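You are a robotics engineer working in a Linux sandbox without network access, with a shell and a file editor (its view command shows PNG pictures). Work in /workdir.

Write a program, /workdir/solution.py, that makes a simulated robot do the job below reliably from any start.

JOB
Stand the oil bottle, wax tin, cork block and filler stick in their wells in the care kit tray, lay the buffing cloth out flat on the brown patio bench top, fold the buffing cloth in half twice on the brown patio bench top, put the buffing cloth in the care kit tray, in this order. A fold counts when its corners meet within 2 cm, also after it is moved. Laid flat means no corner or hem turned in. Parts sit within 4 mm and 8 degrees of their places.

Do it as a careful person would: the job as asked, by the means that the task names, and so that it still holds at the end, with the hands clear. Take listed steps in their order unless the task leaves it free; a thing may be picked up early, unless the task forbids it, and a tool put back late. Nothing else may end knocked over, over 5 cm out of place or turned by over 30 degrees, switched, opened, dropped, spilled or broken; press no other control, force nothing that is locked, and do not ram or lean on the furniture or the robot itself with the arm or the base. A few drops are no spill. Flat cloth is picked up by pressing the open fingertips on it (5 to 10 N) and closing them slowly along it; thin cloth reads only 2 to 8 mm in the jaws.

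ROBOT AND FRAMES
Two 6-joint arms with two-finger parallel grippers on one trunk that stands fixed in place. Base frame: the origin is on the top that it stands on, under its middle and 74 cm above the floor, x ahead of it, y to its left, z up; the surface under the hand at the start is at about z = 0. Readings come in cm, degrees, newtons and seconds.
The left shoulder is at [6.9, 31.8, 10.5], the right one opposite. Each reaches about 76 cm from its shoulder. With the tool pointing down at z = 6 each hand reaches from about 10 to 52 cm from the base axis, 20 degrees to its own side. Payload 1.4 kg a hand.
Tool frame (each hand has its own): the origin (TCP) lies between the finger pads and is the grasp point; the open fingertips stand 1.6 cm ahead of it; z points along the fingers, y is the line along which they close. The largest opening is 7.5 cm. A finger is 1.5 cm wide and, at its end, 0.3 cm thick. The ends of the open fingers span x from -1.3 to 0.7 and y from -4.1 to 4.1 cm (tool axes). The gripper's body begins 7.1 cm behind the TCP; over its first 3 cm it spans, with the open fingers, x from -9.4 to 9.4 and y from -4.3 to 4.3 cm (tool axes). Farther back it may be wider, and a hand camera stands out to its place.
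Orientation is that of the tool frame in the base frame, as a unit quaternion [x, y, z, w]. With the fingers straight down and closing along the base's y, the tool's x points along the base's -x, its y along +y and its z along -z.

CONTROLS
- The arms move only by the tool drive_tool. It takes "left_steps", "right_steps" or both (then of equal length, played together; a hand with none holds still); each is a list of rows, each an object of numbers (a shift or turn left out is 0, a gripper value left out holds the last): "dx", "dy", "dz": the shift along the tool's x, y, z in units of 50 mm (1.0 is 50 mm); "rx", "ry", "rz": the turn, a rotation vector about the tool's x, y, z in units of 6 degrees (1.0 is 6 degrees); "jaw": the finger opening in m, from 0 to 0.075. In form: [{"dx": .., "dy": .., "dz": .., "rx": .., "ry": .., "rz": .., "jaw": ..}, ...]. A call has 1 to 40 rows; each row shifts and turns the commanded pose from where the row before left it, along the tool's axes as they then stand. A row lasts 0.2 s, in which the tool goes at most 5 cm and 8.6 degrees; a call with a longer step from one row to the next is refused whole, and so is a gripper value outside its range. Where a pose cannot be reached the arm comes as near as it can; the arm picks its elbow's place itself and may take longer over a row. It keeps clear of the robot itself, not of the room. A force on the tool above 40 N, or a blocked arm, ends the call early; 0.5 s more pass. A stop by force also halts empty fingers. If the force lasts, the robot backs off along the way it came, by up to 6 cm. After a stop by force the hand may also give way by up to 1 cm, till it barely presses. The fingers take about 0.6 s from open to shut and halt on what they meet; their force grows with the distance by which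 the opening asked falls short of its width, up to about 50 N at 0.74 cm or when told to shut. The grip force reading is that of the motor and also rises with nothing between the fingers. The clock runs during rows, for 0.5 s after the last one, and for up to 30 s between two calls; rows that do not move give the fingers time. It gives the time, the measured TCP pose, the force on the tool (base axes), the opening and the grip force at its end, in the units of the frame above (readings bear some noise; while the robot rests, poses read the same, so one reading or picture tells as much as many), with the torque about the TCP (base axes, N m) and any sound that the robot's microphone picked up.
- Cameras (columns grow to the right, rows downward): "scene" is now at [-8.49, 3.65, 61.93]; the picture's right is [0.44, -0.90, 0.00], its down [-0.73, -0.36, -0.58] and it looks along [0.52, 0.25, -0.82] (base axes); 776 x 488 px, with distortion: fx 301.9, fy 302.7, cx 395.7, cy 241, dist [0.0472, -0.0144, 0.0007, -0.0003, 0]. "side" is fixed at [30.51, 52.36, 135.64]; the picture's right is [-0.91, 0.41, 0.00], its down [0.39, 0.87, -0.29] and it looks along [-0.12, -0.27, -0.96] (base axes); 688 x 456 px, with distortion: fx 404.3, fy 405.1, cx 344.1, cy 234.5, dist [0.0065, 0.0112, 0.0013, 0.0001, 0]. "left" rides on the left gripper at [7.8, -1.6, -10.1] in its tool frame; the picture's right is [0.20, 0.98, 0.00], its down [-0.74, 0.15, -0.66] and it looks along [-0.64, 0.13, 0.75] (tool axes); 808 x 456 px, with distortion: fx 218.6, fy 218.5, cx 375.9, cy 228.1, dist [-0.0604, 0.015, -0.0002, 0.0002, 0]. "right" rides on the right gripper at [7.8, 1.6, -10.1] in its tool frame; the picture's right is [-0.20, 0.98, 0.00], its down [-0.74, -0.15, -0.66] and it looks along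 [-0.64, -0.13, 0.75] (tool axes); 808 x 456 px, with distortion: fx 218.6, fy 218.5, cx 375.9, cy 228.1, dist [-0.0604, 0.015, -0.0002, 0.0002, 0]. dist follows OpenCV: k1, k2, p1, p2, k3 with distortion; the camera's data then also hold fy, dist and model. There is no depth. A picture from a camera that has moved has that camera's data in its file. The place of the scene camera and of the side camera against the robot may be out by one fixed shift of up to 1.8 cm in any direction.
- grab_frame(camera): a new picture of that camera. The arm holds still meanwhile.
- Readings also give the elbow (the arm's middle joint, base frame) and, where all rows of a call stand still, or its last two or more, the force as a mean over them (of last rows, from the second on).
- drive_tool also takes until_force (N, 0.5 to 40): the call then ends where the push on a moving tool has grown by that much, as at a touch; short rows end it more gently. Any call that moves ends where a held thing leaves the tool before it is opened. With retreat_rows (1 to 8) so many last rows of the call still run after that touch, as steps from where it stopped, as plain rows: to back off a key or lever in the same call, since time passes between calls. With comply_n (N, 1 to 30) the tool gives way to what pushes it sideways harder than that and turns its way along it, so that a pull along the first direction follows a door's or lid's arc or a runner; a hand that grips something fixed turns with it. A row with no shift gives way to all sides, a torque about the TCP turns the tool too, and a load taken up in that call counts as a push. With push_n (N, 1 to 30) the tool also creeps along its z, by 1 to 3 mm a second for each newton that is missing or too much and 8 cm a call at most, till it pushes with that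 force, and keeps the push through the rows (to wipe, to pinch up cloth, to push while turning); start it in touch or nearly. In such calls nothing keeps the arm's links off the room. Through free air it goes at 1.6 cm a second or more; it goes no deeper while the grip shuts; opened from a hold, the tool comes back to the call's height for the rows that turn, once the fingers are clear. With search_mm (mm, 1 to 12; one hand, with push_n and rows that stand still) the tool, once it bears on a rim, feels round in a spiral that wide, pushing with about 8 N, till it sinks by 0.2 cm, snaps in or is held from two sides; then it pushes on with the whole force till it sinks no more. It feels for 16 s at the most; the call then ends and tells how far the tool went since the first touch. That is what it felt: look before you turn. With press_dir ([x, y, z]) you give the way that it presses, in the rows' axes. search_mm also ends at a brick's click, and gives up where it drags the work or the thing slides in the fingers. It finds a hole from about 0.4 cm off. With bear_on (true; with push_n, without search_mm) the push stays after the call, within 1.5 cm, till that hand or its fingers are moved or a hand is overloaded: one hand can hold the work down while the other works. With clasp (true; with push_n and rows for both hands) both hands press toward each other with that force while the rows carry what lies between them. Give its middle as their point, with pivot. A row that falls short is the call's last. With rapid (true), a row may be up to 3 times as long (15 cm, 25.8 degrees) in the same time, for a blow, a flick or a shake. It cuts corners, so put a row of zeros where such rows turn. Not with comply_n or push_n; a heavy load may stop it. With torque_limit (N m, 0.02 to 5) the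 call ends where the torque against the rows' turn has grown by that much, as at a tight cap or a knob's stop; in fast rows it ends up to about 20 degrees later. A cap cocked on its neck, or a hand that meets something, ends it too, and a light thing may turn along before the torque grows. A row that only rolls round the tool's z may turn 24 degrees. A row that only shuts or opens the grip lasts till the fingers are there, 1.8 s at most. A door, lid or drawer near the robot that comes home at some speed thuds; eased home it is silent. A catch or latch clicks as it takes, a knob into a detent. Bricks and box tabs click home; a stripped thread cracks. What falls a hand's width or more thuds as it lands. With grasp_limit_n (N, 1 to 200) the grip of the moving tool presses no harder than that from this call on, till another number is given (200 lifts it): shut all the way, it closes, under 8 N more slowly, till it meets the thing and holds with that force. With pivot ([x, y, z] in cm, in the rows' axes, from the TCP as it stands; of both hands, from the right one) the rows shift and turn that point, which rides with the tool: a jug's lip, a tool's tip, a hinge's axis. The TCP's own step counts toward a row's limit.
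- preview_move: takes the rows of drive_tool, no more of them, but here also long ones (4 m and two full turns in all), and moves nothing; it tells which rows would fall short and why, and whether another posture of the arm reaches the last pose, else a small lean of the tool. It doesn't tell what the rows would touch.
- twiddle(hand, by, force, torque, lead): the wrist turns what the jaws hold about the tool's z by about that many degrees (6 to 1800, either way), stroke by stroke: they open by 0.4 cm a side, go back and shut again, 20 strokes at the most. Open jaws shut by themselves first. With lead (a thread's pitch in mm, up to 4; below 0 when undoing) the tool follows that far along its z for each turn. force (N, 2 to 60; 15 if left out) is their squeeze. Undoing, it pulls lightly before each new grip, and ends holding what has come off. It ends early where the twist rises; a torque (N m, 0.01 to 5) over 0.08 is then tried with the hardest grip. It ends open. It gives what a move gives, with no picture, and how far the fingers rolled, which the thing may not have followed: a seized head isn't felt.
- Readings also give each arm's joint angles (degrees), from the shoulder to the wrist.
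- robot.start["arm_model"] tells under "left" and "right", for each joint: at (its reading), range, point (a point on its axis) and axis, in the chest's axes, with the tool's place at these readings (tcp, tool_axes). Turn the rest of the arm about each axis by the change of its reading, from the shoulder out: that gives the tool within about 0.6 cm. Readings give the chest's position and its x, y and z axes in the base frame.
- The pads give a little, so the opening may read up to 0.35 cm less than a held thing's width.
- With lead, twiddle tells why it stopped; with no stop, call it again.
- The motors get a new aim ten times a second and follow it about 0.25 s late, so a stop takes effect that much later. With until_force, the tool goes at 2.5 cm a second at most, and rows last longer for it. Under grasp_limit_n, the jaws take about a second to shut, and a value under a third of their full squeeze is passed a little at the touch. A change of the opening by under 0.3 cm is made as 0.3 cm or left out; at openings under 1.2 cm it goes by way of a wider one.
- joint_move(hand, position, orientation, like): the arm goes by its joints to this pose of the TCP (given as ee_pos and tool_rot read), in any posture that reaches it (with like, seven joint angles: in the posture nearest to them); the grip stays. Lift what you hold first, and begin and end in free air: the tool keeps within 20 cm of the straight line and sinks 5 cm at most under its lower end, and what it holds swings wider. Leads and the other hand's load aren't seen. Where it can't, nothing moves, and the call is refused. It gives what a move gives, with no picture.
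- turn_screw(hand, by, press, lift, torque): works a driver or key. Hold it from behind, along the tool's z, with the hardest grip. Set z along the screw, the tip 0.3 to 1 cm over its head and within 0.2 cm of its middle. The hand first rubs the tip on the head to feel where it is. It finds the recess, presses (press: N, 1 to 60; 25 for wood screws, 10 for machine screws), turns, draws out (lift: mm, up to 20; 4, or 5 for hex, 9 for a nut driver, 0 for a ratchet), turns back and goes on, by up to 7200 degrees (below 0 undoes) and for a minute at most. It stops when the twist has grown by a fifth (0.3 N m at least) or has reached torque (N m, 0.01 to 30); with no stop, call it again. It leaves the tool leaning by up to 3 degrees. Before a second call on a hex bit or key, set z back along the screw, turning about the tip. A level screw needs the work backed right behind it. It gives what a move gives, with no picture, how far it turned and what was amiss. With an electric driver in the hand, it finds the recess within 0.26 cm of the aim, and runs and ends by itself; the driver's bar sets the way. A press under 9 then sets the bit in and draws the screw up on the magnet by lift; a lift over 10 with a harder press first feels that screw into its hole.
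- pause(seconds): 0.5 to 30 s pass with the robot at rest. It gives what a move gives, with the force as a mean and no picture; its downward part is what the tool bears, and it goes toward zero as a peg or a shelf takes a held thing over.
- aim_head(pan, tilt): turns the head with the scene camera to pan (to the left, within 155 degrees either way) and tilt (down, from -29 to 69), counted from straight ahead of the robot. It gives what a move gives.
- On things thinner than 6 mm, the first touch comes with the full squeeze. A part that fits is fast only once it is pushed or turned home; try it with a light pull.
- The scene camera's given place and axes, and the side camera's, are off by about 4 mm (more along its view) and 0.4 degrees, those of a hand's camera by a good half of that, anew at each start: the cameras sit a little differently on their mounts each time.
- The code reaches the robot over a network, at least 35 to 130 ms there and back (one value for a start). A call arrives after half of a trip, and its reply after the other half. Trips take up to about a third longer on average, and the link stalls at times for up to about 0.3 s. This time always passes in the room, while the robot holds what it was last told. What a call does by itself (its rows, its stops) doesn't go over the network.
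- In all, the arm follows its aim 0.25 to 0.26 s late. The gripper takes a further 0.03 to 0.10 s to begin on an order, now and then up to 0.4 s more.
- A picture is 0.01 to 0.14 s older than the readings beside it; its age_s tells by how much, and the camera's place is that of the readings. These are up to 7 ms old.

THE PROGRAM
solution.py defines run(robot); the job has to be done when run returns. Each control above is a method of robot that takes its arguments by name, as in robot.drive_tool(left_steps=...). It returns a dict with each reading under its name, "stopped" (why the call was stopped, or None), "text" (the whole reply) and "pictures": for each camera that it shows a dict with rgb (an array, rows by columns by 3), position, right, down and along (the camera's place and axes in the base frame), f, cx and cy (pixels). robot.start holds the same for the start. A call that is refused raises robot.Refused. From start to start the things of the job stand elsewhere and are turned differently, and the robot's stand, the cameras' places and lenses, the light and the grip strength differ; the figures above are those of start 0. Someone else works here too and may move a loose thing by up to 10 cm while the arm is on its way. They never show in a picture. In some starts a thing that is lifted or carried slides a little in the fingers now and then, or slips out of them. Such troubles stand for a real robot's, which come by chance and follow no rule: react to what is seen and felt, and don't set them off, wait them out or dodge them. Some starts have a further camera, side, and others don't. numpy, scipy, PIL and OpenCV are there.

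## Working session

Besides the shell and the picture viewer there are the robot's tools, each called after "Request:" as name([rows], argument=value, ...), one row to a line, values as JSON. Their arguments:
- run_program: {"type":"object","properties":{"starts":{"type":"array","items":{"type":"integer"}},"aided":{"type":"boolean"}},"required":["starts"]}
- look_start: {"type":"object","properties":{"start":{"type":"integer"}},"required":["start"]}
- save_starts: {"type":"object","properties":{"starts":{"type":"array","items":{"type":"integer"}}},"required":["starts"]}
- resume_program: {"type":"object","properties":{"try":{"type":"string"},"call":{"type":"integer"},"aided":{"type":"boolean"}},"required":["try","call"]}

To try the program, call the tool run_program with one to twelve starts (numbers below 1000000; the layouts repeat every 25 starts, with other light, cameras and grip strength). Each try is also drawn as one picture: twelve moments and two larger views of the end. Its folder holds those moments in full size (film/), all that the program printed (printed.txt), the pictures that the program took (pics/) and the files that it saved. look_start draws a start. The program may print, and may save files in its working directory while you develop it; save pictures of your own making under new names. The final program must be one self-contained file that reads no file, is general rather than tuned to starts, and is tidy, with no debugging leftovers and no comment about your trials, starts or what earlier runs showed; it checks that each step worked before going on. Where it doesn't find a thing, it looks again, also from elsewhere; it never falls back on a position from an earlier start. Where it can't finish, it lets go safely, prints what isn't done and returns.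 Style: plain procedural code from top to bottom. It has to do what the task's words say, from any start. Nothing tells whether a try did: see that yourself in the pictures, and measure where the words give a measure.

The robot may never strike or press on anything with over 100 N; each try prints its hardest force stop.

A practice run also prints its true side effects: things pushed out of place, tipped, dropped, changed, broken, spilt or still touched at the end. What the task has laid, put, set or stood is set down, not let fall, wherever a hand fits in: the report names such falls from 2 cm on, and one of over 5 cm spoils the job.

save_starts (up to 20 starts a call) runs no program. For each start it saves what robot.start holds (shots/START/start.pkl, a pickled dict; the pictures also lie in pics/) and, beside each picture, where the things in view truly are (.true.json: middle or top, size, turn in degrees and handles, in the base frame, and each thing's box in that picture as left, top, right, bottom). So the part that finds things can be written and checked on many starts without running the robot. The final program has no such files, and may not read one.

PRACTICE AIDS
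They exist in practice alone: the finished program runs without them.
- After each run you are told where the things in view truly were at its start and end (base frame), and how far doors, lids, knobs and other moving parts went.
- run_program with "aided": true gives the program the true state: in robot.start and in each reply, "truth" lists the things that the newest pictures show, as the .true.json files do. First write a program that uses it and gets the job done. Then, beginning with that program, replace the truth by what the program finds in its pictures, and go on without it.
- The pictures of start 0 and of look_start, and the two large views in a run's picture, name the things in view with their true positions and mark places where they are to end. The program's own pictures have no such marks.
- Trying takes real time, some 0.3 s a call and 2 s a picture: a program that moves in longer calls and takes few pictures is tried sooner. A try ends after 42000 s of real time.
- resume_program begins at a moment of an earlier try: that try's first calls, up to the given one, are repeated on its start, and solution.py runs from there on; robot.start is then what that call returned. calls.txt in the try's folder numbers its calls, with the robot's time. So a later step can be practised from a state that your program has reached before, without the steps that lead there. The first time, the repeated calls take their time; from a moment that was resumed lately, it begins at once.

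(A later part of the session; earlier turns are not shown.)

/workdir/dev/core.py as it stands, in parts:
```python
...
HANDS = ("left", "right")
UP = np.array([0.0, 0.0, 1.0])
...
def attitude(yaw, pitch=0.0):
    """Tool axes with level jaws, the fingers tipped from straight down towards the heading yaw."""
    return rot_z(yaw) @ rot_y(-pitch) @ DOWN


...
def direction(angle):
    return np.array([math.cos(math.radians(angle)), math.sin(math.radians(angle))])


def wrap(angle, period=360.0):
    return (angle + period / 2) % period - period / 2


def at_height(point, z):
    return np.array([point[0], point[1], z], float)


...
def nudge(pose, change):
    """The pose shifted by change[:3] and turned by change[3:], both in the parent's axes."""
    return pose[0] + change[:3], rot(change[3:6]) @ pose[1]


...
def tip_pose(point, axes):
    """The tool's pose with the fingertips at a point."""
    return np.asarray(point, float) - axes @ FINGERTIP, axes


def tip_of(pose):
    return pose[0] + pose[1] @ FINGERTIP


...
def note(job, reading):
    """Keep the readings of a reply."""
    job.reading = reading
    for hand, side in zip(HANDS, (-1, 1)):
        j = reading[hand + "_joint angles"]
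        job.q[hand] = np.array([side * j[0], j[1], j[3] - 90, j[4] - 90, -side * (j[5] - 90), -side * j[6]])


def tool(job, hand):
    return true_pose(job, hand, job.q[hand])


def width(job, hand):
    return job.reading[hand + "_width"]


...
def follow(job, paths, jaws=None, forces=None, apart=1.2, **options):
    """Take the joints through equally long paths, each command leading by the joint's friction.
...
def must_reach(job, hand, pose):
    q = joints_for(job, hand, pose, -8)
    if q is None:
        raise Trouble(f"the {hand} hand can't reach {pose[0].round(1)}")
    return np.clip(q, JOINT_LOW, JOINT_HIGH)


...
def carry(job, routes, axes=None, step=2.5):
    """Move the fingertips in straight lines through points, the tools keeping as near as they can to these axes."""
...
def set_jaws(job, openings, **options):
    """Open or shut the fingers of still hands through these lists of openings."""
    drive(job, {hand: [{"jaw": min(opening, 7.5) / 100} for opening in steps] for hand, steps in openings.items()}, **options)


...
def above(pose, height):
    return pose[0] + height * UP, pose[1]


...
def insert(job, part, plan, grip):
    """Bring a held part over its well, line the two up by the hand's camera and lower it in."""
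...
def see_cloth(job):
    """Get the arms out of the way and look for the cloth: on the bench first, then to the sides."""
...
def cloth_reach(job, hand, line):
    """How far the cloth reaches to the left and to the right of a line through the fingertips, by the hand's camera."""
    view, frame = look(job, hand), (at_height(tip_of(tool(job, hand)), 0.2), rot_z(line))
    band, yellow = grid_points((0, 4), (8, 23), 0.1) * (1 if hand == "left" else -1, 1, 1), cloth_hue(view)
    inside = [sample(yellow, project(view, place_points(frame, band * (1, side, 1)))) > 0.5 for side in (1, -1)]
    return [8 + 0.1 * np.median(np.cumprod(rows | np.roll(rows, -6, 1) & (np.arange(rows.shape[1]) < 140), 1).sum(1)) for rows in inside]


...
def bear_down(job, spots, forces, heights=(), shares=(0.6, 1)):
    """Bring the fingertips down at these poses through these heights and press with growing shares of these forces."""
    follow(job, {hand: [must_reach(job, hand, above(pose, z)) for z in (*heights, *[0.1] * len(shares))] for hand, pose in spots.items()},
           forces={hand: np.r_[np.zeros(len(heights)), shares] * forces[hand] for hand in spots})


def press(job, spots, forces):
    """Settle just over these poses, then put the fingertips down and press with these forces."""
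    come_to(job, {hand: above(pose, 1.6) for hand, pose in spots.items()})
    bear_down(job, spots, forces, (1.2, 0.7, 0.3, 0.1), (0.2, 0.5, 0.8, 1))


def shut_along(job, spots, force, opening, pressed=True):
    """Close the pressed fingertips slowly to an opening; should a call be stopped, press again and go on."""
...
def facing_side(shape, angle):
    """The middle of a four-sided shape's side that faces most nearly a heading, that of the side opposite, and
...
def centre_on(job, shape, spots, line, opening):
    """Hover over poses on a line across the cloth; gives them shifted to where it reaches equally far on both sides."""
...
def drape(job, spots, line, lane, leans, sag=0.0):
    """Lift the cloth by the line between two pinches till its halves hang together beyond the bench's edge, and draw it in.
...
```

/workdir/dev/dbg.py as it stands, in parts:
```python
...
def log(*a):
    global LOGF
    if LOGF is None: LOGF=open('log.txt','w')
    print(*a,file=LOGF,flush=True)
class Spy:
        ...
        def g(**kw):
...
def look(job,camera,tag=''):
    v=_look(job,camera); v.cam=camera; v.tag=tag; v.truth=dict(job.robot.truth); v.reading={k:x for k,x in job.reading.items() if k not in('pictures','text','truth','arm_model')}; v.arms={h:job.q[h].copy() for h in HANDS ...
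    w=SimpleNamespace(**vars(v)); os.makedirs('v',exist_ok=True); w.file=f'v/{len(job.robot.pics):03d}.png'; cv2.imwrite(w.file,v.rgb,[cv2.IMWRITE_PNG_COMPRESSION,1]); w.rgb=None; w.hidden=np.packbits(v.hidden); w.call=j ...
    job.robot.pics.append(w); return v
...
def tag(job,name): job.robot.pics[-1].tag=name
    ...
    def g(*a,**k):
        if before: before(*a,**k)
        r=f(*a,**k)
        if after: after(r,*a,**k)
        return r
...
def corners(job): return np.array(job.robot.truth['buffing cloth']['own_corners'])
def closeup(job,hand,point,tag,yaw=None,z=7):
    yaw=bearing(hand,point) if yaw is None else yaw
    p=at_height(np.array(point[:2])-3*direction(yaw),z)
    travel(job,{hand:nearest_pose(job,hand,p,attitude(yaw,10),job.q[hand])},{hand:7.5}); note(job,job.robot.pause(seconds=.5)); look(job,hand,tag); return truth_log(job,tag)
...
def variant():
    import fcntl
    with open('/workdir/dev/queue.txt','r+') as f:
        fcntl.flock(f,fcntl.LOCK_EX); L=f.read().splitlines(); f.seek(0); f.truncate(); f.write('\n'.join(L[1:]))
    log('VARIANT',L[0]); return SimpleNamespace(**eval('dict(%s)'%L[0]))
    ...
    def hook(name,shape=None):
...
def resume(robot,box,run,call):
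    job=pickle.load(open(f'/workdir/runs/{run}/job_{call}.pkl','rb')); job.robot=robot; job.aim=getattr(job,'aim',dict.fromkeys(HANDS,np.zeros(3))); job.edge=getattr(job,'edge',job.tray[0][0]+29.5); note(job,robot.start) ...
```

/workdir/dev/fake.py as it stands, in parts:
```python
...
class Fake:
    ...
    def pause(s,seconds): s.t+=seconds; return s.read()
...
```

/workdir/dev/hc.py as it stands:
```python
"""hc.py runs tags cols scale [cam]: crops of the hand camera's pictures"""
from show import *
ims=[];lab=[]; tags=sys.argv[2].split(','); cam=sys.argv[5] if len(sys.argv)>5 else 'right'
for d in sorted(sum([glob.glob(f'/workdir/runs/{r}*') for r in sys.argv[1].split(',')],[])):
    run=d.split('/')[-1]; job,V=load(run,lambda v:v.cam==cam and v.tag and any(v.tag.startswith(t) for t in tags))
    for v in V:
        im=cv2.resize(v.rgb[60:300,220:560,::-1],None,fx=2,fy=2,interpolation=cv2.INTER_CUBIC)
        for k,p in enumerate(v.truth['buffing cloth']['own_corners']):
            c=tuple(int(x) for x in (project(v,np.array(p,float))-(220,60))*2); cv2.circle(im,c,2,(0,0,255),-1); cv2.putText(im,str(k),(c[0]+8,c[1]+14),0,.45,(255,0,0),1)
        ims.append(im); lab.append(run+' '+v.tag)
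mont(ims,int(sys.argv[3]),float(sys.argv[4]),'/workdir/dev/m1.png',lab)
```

Request:
resume_program(try="125_start130", call=357, aided=true)

```text
start 130: the program ran to its end; ended at 723 s after 31 calls; force stops 0; side effects: none; picture: runs/159_start130/film.png
truly, at the start (base frame, cm): worktop oil bottle middle [50.2, 34.7, 5.2], turned 119.0 degrees; wax tin middle [39.8, -10.5, 1.9], turned -20.0 degrees; cork block middle [54.2, 0.0, 1.9], turned 137.0 degrees; filler stick middle [59.3, 22.9, 3.4], turned 0.0 degrees; buffing cloth middle [9.4, 66.1, 2.1], its own corners [[22.5, 68.5, 0.4], [10.2, 70.7, 0.1], [-3.1, 69.0, 0.1], [5.3, 56.1, 0.1]], 20% lying open; brown patio bench top top [27.0, -15.0, 0.0], turned -90.0 degrees; care kit tray top [28.6, 17.0, 0.6], turned -90.0 degrees; care kit tray middle [32.5, 17.0, 1.8], turned 90.0 degrees
truly, at the end (base frame, cm): worktop oil bottle middle [44.7, 8.1, 5.8], turned 55.0 degrees; wax tin middle [44.5, 14.8, 2.5], turned -19.0 degrees; cork block middle [44.6, 21.9, 2.5], turned -90.0 degrees; filler stick middle [44.7, 26.8, 4.0], turned -13.0 degrees; buffing cloth middle [28.6, -22.7, 0.6], its own corners [[24.3, -32.3, 0.2], [28.1, -32.8, 1.6], [33.0, -23.1, 1.0], [24.6, -32.4, 0.1]], 25% lying open; brown patio bench top top [27.0, -15.0, 0.0], turned -90.0 degrees; care kit tray top [28.6, 17.0, 0.6], turned -90.0 degrees; care kit carton middle [4.5, -61.0, 5.5], turned 96.0 degrees
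```

```bash
cd /workdir; cat runs/159*/log.txt; cd dev; python3 hc.py 159 shut,top,placed,opened,off,end 3 0.85
```

```text
VARIANT run='125_start130',call=7,lean=25
@0 fold call 1 t 678 open 0.52 cover 0.54 sides [36.2 18.1 36.3 17.9] gaps [0.2 0.3 0.7 0.5] pairs [ 0.4  0.7 34.7 35.  35.3 35.6] w [0.0, 0.0]
   C [[23.8, -35.0, 0.3], [55.7, -20.5, 0.3], [56.4, -20.6, 0.2], [24.1, -34.9, 0.1]]
aim left [-0.57  0.17  0.  ] [-0.16  0.15  0.02 -0.2 ] 46 0.2
aim right [1.26 0.09 0.  ] [ 0.4   0.04  0.03 -0.13] 56 0.2
  press {'left': 20.0, 'right': 20.0} (array([-0.2,  0.3, -0.5]), [0.5, -0.5, 22.2]) (array([-0.4,  0.2, -0.4]), [2.1, -0.3, 23.6])
  z pressed [-0.12 -0.42] [-0.14  0.03]
STOPPED drive_tool stopped in row 10 (left hand): the held thing left the tool; the commanded pose is now the measured one
  z gathered [-0.25 -0.41] [-0.18 -0.2 ]
shut     A [ 24.6 -32.4   0.3] B C D [ 0.3 -0.1 -0.2] [33.6 -1.9  0. ] [29.8 -1.8  0.1] MAX 33.6 w [0.58, 0.23] tipR [29.4 -0.6 -0.1] 
top      A [ 24.6 -32.4   0.3] B C D [ 0.2 -0.1 -0.2] [21.3  5.3  0.2] [16.8 -1.7  8.1] MAX 21.9 w [0.46, 0.23] tipR [16.1 -0.7  9. ] 
placed   A [ 24.4 -32.4   0.2] B C D [ 0.3 -0.1 -0.1] [12.6  4.7  1.3] [ 4.4 -1.7  1. ] MAX 13.5 w [0.45, 0.23] tipR [ 3.3 -0.1  2. ] 
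tilt [array([ 0.33, -0.53, -0.78]), array([ 0.34,  0.53, -0.78])]
call 17
opened   A [ 24.3 -32.3   0.3] B C D [ 0.2 -0.2 -0.2] [12.5  4.5  1.1] [ 4.5 -1.4  0.3] MAX 13.3 w [1.45, 1.51] tipR [ 4.  -0.4  1.8] 
opened   A [ 24.2 -32.3   0.4] B C D [ 0.3 -0.3 -0.3] [12.2  4.5  0.8] [ 4.7 -1.4  0.3] MAX 13.0 w [2.95, 3.01] tipR [ 4.6 -0.2  1.8] 
opened   A [ 24.3 -32.3   0.4] B C D [ 0.2 -0.2 -0.3] [12.   4.6  0.7] [ 4.6 -1.1  0.4] MAX 12.9 w [4.46, 4.51] tipR [4.9 0.1 1.9] 
opened   A [ 24.3 -32.3   0.4] B C D [ 0.2 -0.2 -0.3] [12.1  4.7  0.7] [ 4.5 -0.9  0.5] MAX 13.0 w [5.96, 6.01] tipR [5.3 0.3 2. ] 
off      A [ 24.3 -32.3   0.2] B C D [ 0.2 -0.2 -0.1] [11.7  4.7  0.8] [ 3.2 -2.   1.4] MAX 12.7 w [5.96, 6.01] tipR [-2.3 -1.2  5.4] 
end      A [ 24.3 -32.3   0.2] B C D [ 0.2 -0.2 -0.1] [11.7  4.7  0.8] [ 3.2 -2.   1.4] MAX 12.7 w [5.96, 6.01] tipR [-4.  -4.8 11. ] 
@1 fold call 31 t 723 open 0.25 cover 0.27 sides [16.1 20.5 16.9 19.3] gaps [0.5 1.1 0.8 0.8] pairs [ 0.3  3.8  4.1 10.9 12.6 12.7] w [5.96, 6.01]
   C [[24.3, -32.3, 0.2], [28.1, -32.8, 1.6], [33.0, -23.1, 1.0], [24.6, -32.4, 0.1]]
```

View /workdir/dev/m1.png

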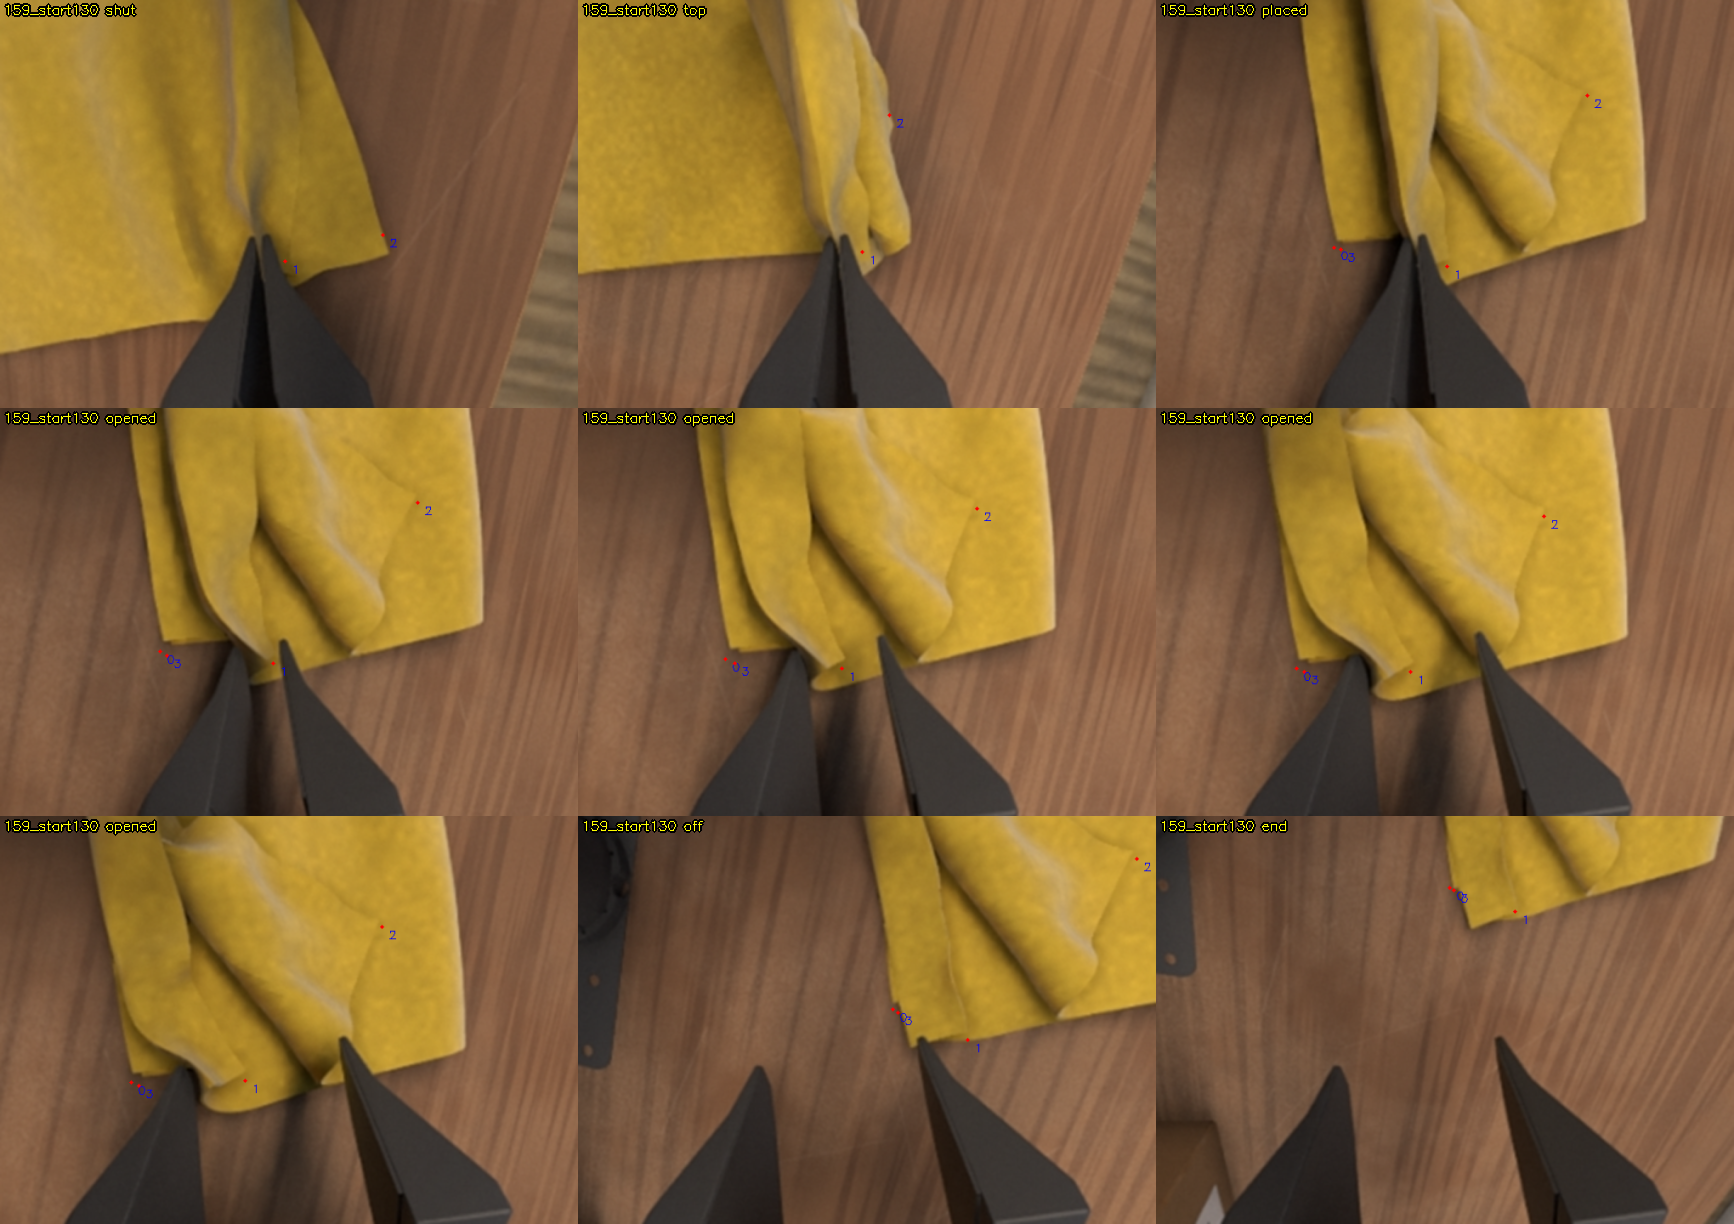

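```bash
cd /workdir; ls dev/x_*.py | tr '\n' ' '
```

```text
dev/x_all.py dev/x_dr.py dev/x_e1.py dev/x_e2.py dev/x_e3.py dev/x_f1.py dev/x_f2.py dev/x_fix.py dev/x_fold2.py dev/x_fold2_onehand.py dev/x_g1.py dev/x_lib.py dev/x_n1.py dev/x_p2.py dev/x_pin.py dev/x_st.py dev/x_t1.py dev/x_turn.py 
```

```bash
cd /workdir; cat dev/src/10_geometry.py | sed -n 1,400p
```

```text
# --------------------------------------------------------------------------- geometry


def rot(vector):
    """Rotation matrix of a rotation vector in degrees."""
    return cv2.Rodrigues(np.radians(np.asarray(vector, float)))[0]


def rotvec(matrix):
    """Rotation vector, in degrees, of a rotation matrix."""
    return np.degrees(cv2.Rodrigues(np.ascontiguousarray(matrix, float))[0].ravel())


def rot_x(angle):
    c, s = math.cos(math.radians(angle)), math.sin(math.radians(angle))
    return np.array([[1, 0, 0], [0, c, -s], [0, s, c]])


def rot_y(angle):
    c, s = math.cos(math.radians(angle)), math.sin(math.radians(angle))
    return np.array([[c, 0, s], [0, 1, 0], [-s, 0, c]])


def rot_z(angle):
    c, s = math.cos(math.radians(angle)), math.sin(math.radians(angle))
    return np.array([[c, -s, 0], [s, c, 0], [0, 0, 1]])


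def attitude(yaw, pitch=0.0):
    """Tool axes with level jaws, the fingers tipped from straight down towards the heading yaw."""
    return rot_z(yaw) @ rot_y(-pitch) @ DOWN


def norm(vector):
    return float(np.linalg.norm(vector))


def unit(vector):
    return np.asarray(vector, float) / max(norm(vector), 1e-9)


def heading(vector):
    return math.degrees(math.atan2(vector[1], vector[0]))


def direction(angle):
    return np.array([math.cos(math.radians(angle)), math.sin(math.radians(angle))])


def wrap(angle, period=360.0):
    return (angle + period / 2) % period - period / 2


def at_height(point, z):
    return np.array([point[0], point[1], z], float)


def compose(a, b):
    """Poses are pairs of position and axes; this is pose b, given in frame a, in a's parent frame."""
    return a[0] + a[1] @ b[0], a[1] @ b[1]


def invert(pose):
    return -pose[1].T @ pose[0], pose[1].T


def nudge(pose, change):
    """The pose shifted by change[:3] and turned by change[3:], both in the parent's axes."""
    return pose[0] + change[:3], rot(change[3:6]) @ pose[1]


def blend(a, b, share):
    return a[0] + (b[0] - a[0]) * share, a[1] @ rot(rotvec(a[1].T @ b[1]) * share)


def place_points(pose, points):
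    return np.asarray(points) @ pose[1].T + pose[0]


def grid_points(xs, ys, cell, z=0.0):
    """A level grid of points; x grows with the rows and y with the columns."""
    x, y = np.mgrid[xs[0]:xs[1] + cell / 2:cell, ys[0]:ys[1] + cell / 2:cell]
    return np.stack([x, y, np.full(x.shape, float(z))], -1)


# --------------------------------------------------------------------------- arm model


def tip_pose(point, axes):
    """The tool's pose with the fingertips at a point."""
    return np.asarray(point, float) - axes @ FINGERTIP, axes


def tip_of(pose):
    return pose[0] + pose[1] @ FINGERTIP


def chain(hand, q):
    """Elbow, wrist and tool pose for the joint angles (all zero: upper arm upright, tool down)."""
    axes = rot_z(q[0])
    point = ARM_BASE[hand] + axes[:, 0] * SHOULDER_OUT
    axes = axes @ rot_y(q[1])
    elbow = point + axes[:, 2] * UPPER_ARM
    axes = axes @ rot_y(q[2])
    wrist = elbow + axes @ FOREARM
    axes = axes @ rot_y(q[3])
    point = wrist - axes[:, 2] * WRIST_LINK
    axes = axes @ rot_x(q[4]) @ rot_z(q[5]) @ DOWN
    return elbow, wrist, (point + axes @ TOOL_OFFSET, axes)


def forward(hand, q):
    return chain(hand, q)[2]


def inverse(hand, pose):
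    """Joint angles for a tool pose, or None beyond the arm's length."""
    point = pose[0] - pose[1] @ TOOL_OFFSET - ARM_BASE[hand]
    pan = heading(point)
    m = rot_z(-pan) @ pose[1] @ DOWN
    pitch = math.atan2(m[0, 2], m[2, 2])
    out = math.hypot(point[0], point[1]) - SHOULDER_OUT + WRIST_LINK * math.sin(pitch)
    up = point[2] + WRIST_LINK * math.cos(pitch)
    fore = math.hypot(FOREARM[0], FOREARM[2])
    cosine = (out ** 2 + up ** 2 - UPPER_ARM ** 2 - fore ** 2) / (2 * UPPER_ARM * fore)
    if abs(cosine) > 1:
        return None
    bend = math.acos(cosine)
    shoulder = math.atan2(out, up) - math.atan2(fore * math.sin(bend), UPPER_ARM + fore * cosine)
    elbow = bend - math.atan2(FOREARM[0], FOREARM[2])
    side, roll = -math.asin(max(-1.0, min(1.0, m[1, 2]))), math.atan2(m[1, 0], m[1, 1])
    return np.r_[pan, np.degrees([shoulder, elbow, pitch - shoulder - elbow, side, roll])]


def true_pose(job, hand, q, errors=None):
    """Where the tool really is at these joint readings, by the calibration."""
    errors = job.errors[hand] if errors is None else errors
    position, axes = forward(hand, q + errors[:6])
    return position + errors[6:9], axes


def camera_pose(job, hand, q, errors=None):
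    errors = job.errors[hand] if errors is None else errors
    return compose(true_pose(job, hand, q, errors), nudge(job.mount[hand], errors[9:15]))


def joint_low(height):
    """The joints' lower limits for a tool at this height; high up, the arm mustn't be quite stretched."""
    return JOINT_LOW + (0, 0, np.clip((height - 14) / 2.5, 0, 12), 0, 0, 0)


def joints_for(job, hand, pose, margin=2.5):
    """The joint readings at which the tool really has this pose, or None if it can't get there."""
    q = inverse(hand, (pose[0] - job.errors[hand][6:9], pose[1]))
    if q is None:
        return None
    q = q - job.errors[hand][:6]
    return q if np.all(q > joint_low(pose[0][2]) + margin) and np.all(q < JOINT_HIGH - margin) else None


# --------------------------------------------------------------------------- cameras


def given_pose(picture):
    u, _, v = np.linalg.svd(np.array([picture["right"], picture["down"], picture["along"]]).T)
    return np.array(picture["position"], float), u @ v


def make_view(picture):
    """A picture with its lens and its camera's pose."""
    return SimpleNamespace(
        rgb=np.ascontiguousarray(picture["rgb"]), pose=given_pose(picture), given=given_pose(picture),
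        focal=np.array([picture["f"], picture.get("fy", picture["f"])]),
        centre=np.array([picture["cx"], picture["cy"]]),
        dist=np.array(picture.get("dist", np.zeros(5)), float), hidden=np.zeros(picture["rgb"].shape[:2], bool))


def project(view, points, pose=None):
    """Pixel positions of points; those behind the camera land far outside the picture."""
    position, axes = pose or view.pose
    local = (np.asarray(points, float) - position) @ axes
    depth = np.maximum(local[..., 2], 1e-3)
    x, y = local[..., 0] / depth, local[..., 1] / depth
    k1, k2, p1, p2, k3 = view.dist
    r2 = np.minimum(x * x + y * y, 4 if k2 < 0 else 9)
    gain = 1 + r2 * (k1 + r2 * (k2 + r2 * k3))
    u = x * gain + 2 * p1 * x * y + p2 * (r2 + 2 * x * x)
    v = y * gain + 2 * p2 * x * y + p1 * (r2 + 2 * y * y)
    return np.stack([u, v], -1) * view.focal + view.centre


def rays(view, pixels):
    pixels = np.asarray(pixels, float)
    matrix = np.array([[view.focal[0], 0, view.centre[0]], [0, view.focal[1], view.centre[1]], [0, 0, 1]])
    flat = cv2.undistortPointsIter(pixels.reshape(-1, 1, 2), matrix, view.dist, None, None, (3, 30, 1e-5))
    return np.concatenate([flat.reshape(pixels.shape), np.ones(pixels.shape[:-1] + (1,))], -1) @ view.pose[1].T


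def on_plane(view, pixels, z):
    """The points at height z that the pixels show."""
    ray = rays(view, pixels)
    return view.pose[0] + ray * ((z - view.pose[0][2]) / np.minimum(ray[..., 2], -1e-3))[..., None]


def sample(image, pixels, outside=0.0):
    """Interpolated values of a float image at an array of pixel positions."""
    pixels = np.asarray(pixels, np.float32)
    count = pixels.size // 2
    flat = np.zeros((count // 1024 + 1, 1024, 2), np.float32)
    flat.reshape(-1, 2)[:count] = np.clip(pixels.reshape(-1, 2), -1e4, 1e4)
    values = cv2.remap(image, flat, None, cv2.INTER_LINEAR, borderValue=(outside,) * 3)
    return values.reshape(-1, *image.shape[2:])[:count].reshape(pixels.shape[:-1] + image.shape[2:])


def visible(view, pixels):
    """Which pixels lie in the picture and aren't behind the robot's own hand."""
    return sample(view.hidden.astype(np.float32), pixels, 1.0) < 0.01


def smooth(view, sigma):
    return cv2.GaussianBlur(view.rgb.astype(np.float32), (0, 0), sigma)


def find_edges(view, image, points, tangents, normals, signs, reach):
    """Search across each model edge for the step in the image that it should make.

    The image rises along the normal where the sign is 1 and falls where it is -1; with several
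    channels, the strongest step of any kind counts. Gives the indices of the edges that were found,
    their pixels and the unit normals in the picture.
    """
    pixels = project(view, points)
    along = project(view, points + 0.02 * tangents) - pixels
    across = np.c_[-along[:, 1], along[:, 0]] / (np.linalg.norm(along, axis=1)[:, None] + 1e-12)
    across *= np.sign(((project(view, points + 0.02 * normals) - pixels) * across).sum(1))[:, None]
    usable = np.flatnonzero((signs != 0) & visible(view, pixels + 3 * across) & visible(view, pixels - 3 * across))
    offsets = np.arange(-reach - 0.5, reach + 0.51, 0.25)
    profile = sample(image, pixels[usable, None] + offsets[:, None] * across[usable, None])
    slope = profile[:, 4:] - profile[:, :-4]
    slope = np.linalg.norm(slope, axis=2) if slope.ndim == 3 else slope * signs[usable, None]
    offsets = offsets[2:-2]
    best = np.argmax(slope * np.exp(-0.5 * (offsets / reach) ** 2), axis=1)
    inner, row = np.clip(best, 1, len(offsets) - 2), np.arange(len(usable))
    before, peak, after = slope[row, inner - 1], slope[row, inner], slope[row, inner + 1]
    shift = offsets[inner] + 0.25 * np.clip((before - after) / (2 * (before - 2 * peak + after) - 1e-6), -1, 1)
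    good = (best == inner) & (peak > 2)
    found = usable[good]
    return found, pixels[found] + shift[good, None] * across[found], across[found]
```

```bash
cd /workdir
cat > dev/x_r1.py <<'EOF'
import sys; sys.path.insert(0,'/workdir/dev')
from dbg import *
def reporter(job,line):
    C=corners(job); X=direction(line+90); R2=np.c_[at_height(X,0),at_height(direction(line+180),0),UP]
    o=np.argsort(C[:,:2]@X); o=[*sorted(o[:2],key=lambda k:-C[k,2]),*sorted(o[2:],key=lambda k:-C[k,2])]
    # top ply: the pair of corners that share a hem
    if (o[0]-o[2])%2==0: o[2],o[3]=o[3],o[2]
    def rep(tag,cam='right'):
        look(job,cam,tag); P=(corners(job)[o]-at_height(tip_of(tool(job,'right')),0))@R2
        log(tag.ljust(9),'near',P[0].round(1),P[1].round(1),'far',P[2].round(1),P[3].round(1),'| imb top %.1f bot %.1f span %.1f %.1f p %.2f'%(P[0,0]+P[2,0],P[1,0]+P[3,0],P[2,0]-P[0,0],P[3,0]-P[1,0],(P[3,0]-P[1,0]-P[2,0]+P[0,0])/2),
            'w',[width(job,h) for h in HANDS],'z',[float(tip_of(tool(job,h))[2].round(1)) for h in HANDS],'' if 'buffing cloth' in job.robot.seen else 'STALE')
    return rep,o,R2
def close(job,hands,op,**k):
    for _ in range(4):
        try: return set_jaws(job,{h:[op] for h in hands},**k)
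        except Trouble: pass
def grip(job,shape,g):
    fold,hems,angle=facing_side(shape,125); line=wrap(angle-180); op=g('op',7.4); F=g('F',20.)
    rep,o,R2=reporter(job,line)
    spots={"left":tip_pose(at_height(fold+g('inL',1.4)*direction(line),0),attitude(line,30)),"right":tip_pose(at_height(hems-g('inR',2.0)*direction(line),g('zR',.3)),attitude(line,-39))}
    spots={h:nudge(p,(*g('bias',.25)*direction(line+90),0,0,0,0)) for h,p in centre_on(job,shape,spots,line,op).items()}
    rep('hover'); press(job,spots,dict.fromkeys(HANDS,F)); rep('pressed')
    g1=op-g('gather',4.4)
    if g('fast',1):
        for _ in range(4):
            try: set_jaws(job,{h:[g1] for h in HANDS},grasp_limit_n=200); break
            except Trouble: bear_down(job,spots,dict.fromkeys(HANDS,F))
    else: shut_along(job,spots,F,g1)
    rep('gathered')
    follow(job,{h:[must_reach(job,h,above(p,z)) for z in (0.1,0.3,0.5,0.6,0.6)] for h,p in spots.items()})
    close(job,HANDS,0,grasp_limit_n=g('lim',8)); rep('shut')
    up=g('up',3.5)
    carry(job,{h:[at_height(tip_of(p),up)] for h,p in spots.items()},step=1); rep('up')
    for h in g('re',['right']):
        close(job,[h],g('o2',2.6)); rep('open')
        carry(job,{h:[at_height(tip_of(spots[h]),g('z2',.7))]},step=1); rep('down')
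        close(job,[h],0,grasp_limit_n=g('lim2',200)); rep('regrip')
    return spots,line,rep,o,R2,(up-g('z2',.7))*(g('re',['right'])==['right'])
@guarded
def run(robot,box):
    v=variant(); g=lambda k,d:getattr(v,k,d); job=resume(robot,box,v.run,v.call)
    shape=see_cloth(job); job.hook('fold',shape)
    spots,line,rep,o,R2,sag=grip(job,shape,g)
    core.check_halves=lambda job,line:(note(job,job.robot.pause(seconds=.5)),rep('tent'),log('reach',[np.round(cloth_reach(job,h,line),1) for h in HANDS]))
    drape(job,spots,line,-13.,(40,60),sag)
    shape=see_cloth(job); job.hook('fold',shape); C=corners(job)[o]; log('END nearTop->',*(C[1:]-C[0]).round(1))
    closeup(job,'right',C.mean(0),'close')
EOF
cp dev/x_r1.py solution.py; printf "run='125_start130',call=7\nrun='125_start130',call=7,op=6.6,gather=4.2\n" > dev/queue.txt
```

```text
(no output)
```

Request:
resume_program(try="125_start130", call=357, aided=true)

```text
start 130: the program ran to its end; ended at 697 s after 16 calls; force stops 0; side effects: ck cloth is still touched; picture: runs/160_start130/film.png
truly, at the start (base frame, cm): worktop oil bottle middle [50.2, 34.7, 5.2], turned 119.0 degrees; wax tin middle [39.8, -10.5, 1.9], turned -20.0 degrees; cork block middle [54.2, 0.0, 1.9], turned 137.0 degrees; filler stick middle [59.3, 22.9, 3.4], turned 0.0 degrees; buffing cloth middle [9.4, 66.1, 2.1], its own corners [[22.5, 68.5, 0.4], [10.2, 70.7, 0.1], [-3.1, 69.0, 0.1], [5.3, 56.1, 0.1]], 20% lying open; brown patio bench top top [27.0, -15.0, 0.0], turned -90.0 degrees; care kit tray top [28.6, 17.0, 0.6], turned -90.0 degrees; care kit tray middle [32.5, 17.0, 1.8], turned 90.0 degrees
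truly, at the end (base frame, cm): worktop oil bottle middle [44.7, 8.1, 5.8], turned 55.0 degrees; wax tin middle [44.5, 14.8, 2.5], turned -19.0 degrees; cork block middle [44.6, 21.9, 2.5], turned -90.0 degrees; filler stick middle [44.7, 26.8, 4.0], turned -13.0 degrees; buffing cloth middle [36.2, -20.2, 0.4], its own corners [[25.4, -34.1, 0.3], [53.5, -21.4, 0.3], [54.2, -21.5, 0.2], [25.7, -34.1, 0.1]], 45% lying open; brown patio bench top top [27.0, -15.0, 0.0], turned -90.0 degrees; care kit tray top [28.6, 17.0, 0.6], turned -90.0 degrees; care kit tray middle [32.5, 17.0, 1.8], turned 90.0 degrees
```

```bash
cd /workdir; cat runs/160*/log.txt; cd dev; python3 hc.py 160 pressed,gathered,shut,up,open,down,regrip,tent,close 3 0.85
```

```text
VARIANT run='125_start130',call=7
@0 fold call 1 t 678 open 0.52 cover 0.54 sides [36.2 18.1 36.4 17.9] gaps [0.2 0.3 0.7 0.5] pairs [ 0.4  0.7 34.7 35.  35.3 35.6] w [0.0, 0.0]
   C [[23.8, -35.0, 0.3], [55.7, -20.5, 0.3], [56.4, -20.6, 0.2], [24.1, -34.9, 0.1]]
aim left [-0.45  0.38  0.  ] [-0.22  1.75  0.29 -0.31] 90 0.3
aim right [ 1.99 -0.15  0.  ] [ 0.15  0.21  0.04 -0.5 ] 84 0.3
  centre left 19.6 19.7 -0.1
  centre right 17.2 19.0 -0.0
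@1 centred call 8 t 687 open 0.52 pairs [ 0.4  0.7 34.7 35.  35.3 35.6] w [7.4, 7.38]
   C [[23.8, -35.0, 0.3], [55.7, -20.5, 0.3], [56.4, -20.6, 0.2], [24.1, -34.9, 0.1]]
hover     near [-18.9  -0.7   0.3] [-18.6  -0.7   0.1] far [16.2 -0.8  0.3] [16.8 -1.2  0.2] | imb top -2.7 bot -1.8 span 35.0 35.3 p 0.14 w [7.4, 7.38] z [2.9, 4.2] 
  press {'left': 20.0, 'right': 20.0} (array([-0.4,  0.2, -0.1]), [1.3, -0.3, 22.6]) (array([-0.1, -0.2, -0.1]), [0.0, -0.9, 22.9])
pressed   near [-18.1  -0.9   0.3] [-17.8  -1.    0.1] far [17.  -1.1  0.3] [17.6 -1.5  0.2] | imb top -1.1 bot -0.2 span 35.0 35.3 p 0.14 w [7.38, 7.36] z [-0.1, 0.2] 
gathered  near [-16.   -0.9   0.3] [-15.7  -1.1   0.1] far [14.8 -1.1  0.3] [15.4 -1.5  0.2] | imb top -1.2 bot -0.3 span 30.8 31.2 p 0.16 w [2.91, 3.04] z [-0.1, 0.2] 
STOPPED drive_tool stopped in row 6 (right hand): the held thing left the tool; the commanded pose is now the measured one
FAILED line 43, in run
    spots,line,rep,o,R2,sag=grip(job,shape,g)
                            ~~~~^^^^^^^^^^^^^
  File "solution.py", line 30, in grip
    follow(job,{h:[must_reach(job,h,above(p,z)) for z in (0.1,0.3,0.5,0.6,0.6)] for h,p in spots.items()})
    ~~~~~~^^^^^^^^^^^^^^^^^^^^^^^^^^^^^^^^^^^^^^^^^^^^^^^^^^^^^^^^^^^^^^^^^^^^^^^^^^^^^^^^^^^^^^^^^^^^^^^^
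  File "/workdir/dev/core.py", line 668, in follow
    send(job, commands, jaws, **options)
    ~~~~^^^^^^^^^^^^^^^^^^^^^^^^^^^^^^^^
  File "/workdir/dev/core.py", line 636, in send
    drive(job, {hand: rows[hand][first:first + 40] for hand in rows}, **options)
    ~~~~~^^^^^^^^^^^^^^^^^^^^^^^^^^^^^^^^^^^^^^^^^^^^^^^^^^^^^^^^^^^^^^^^^^^^^^^
  File "/workdir/dev/core.py", line 617, in drive
    raise Trouble(problem)
core.Trouble: stopped in row 6 (right hand): the held thing left the tool; the commanded pose is now the measured one
```

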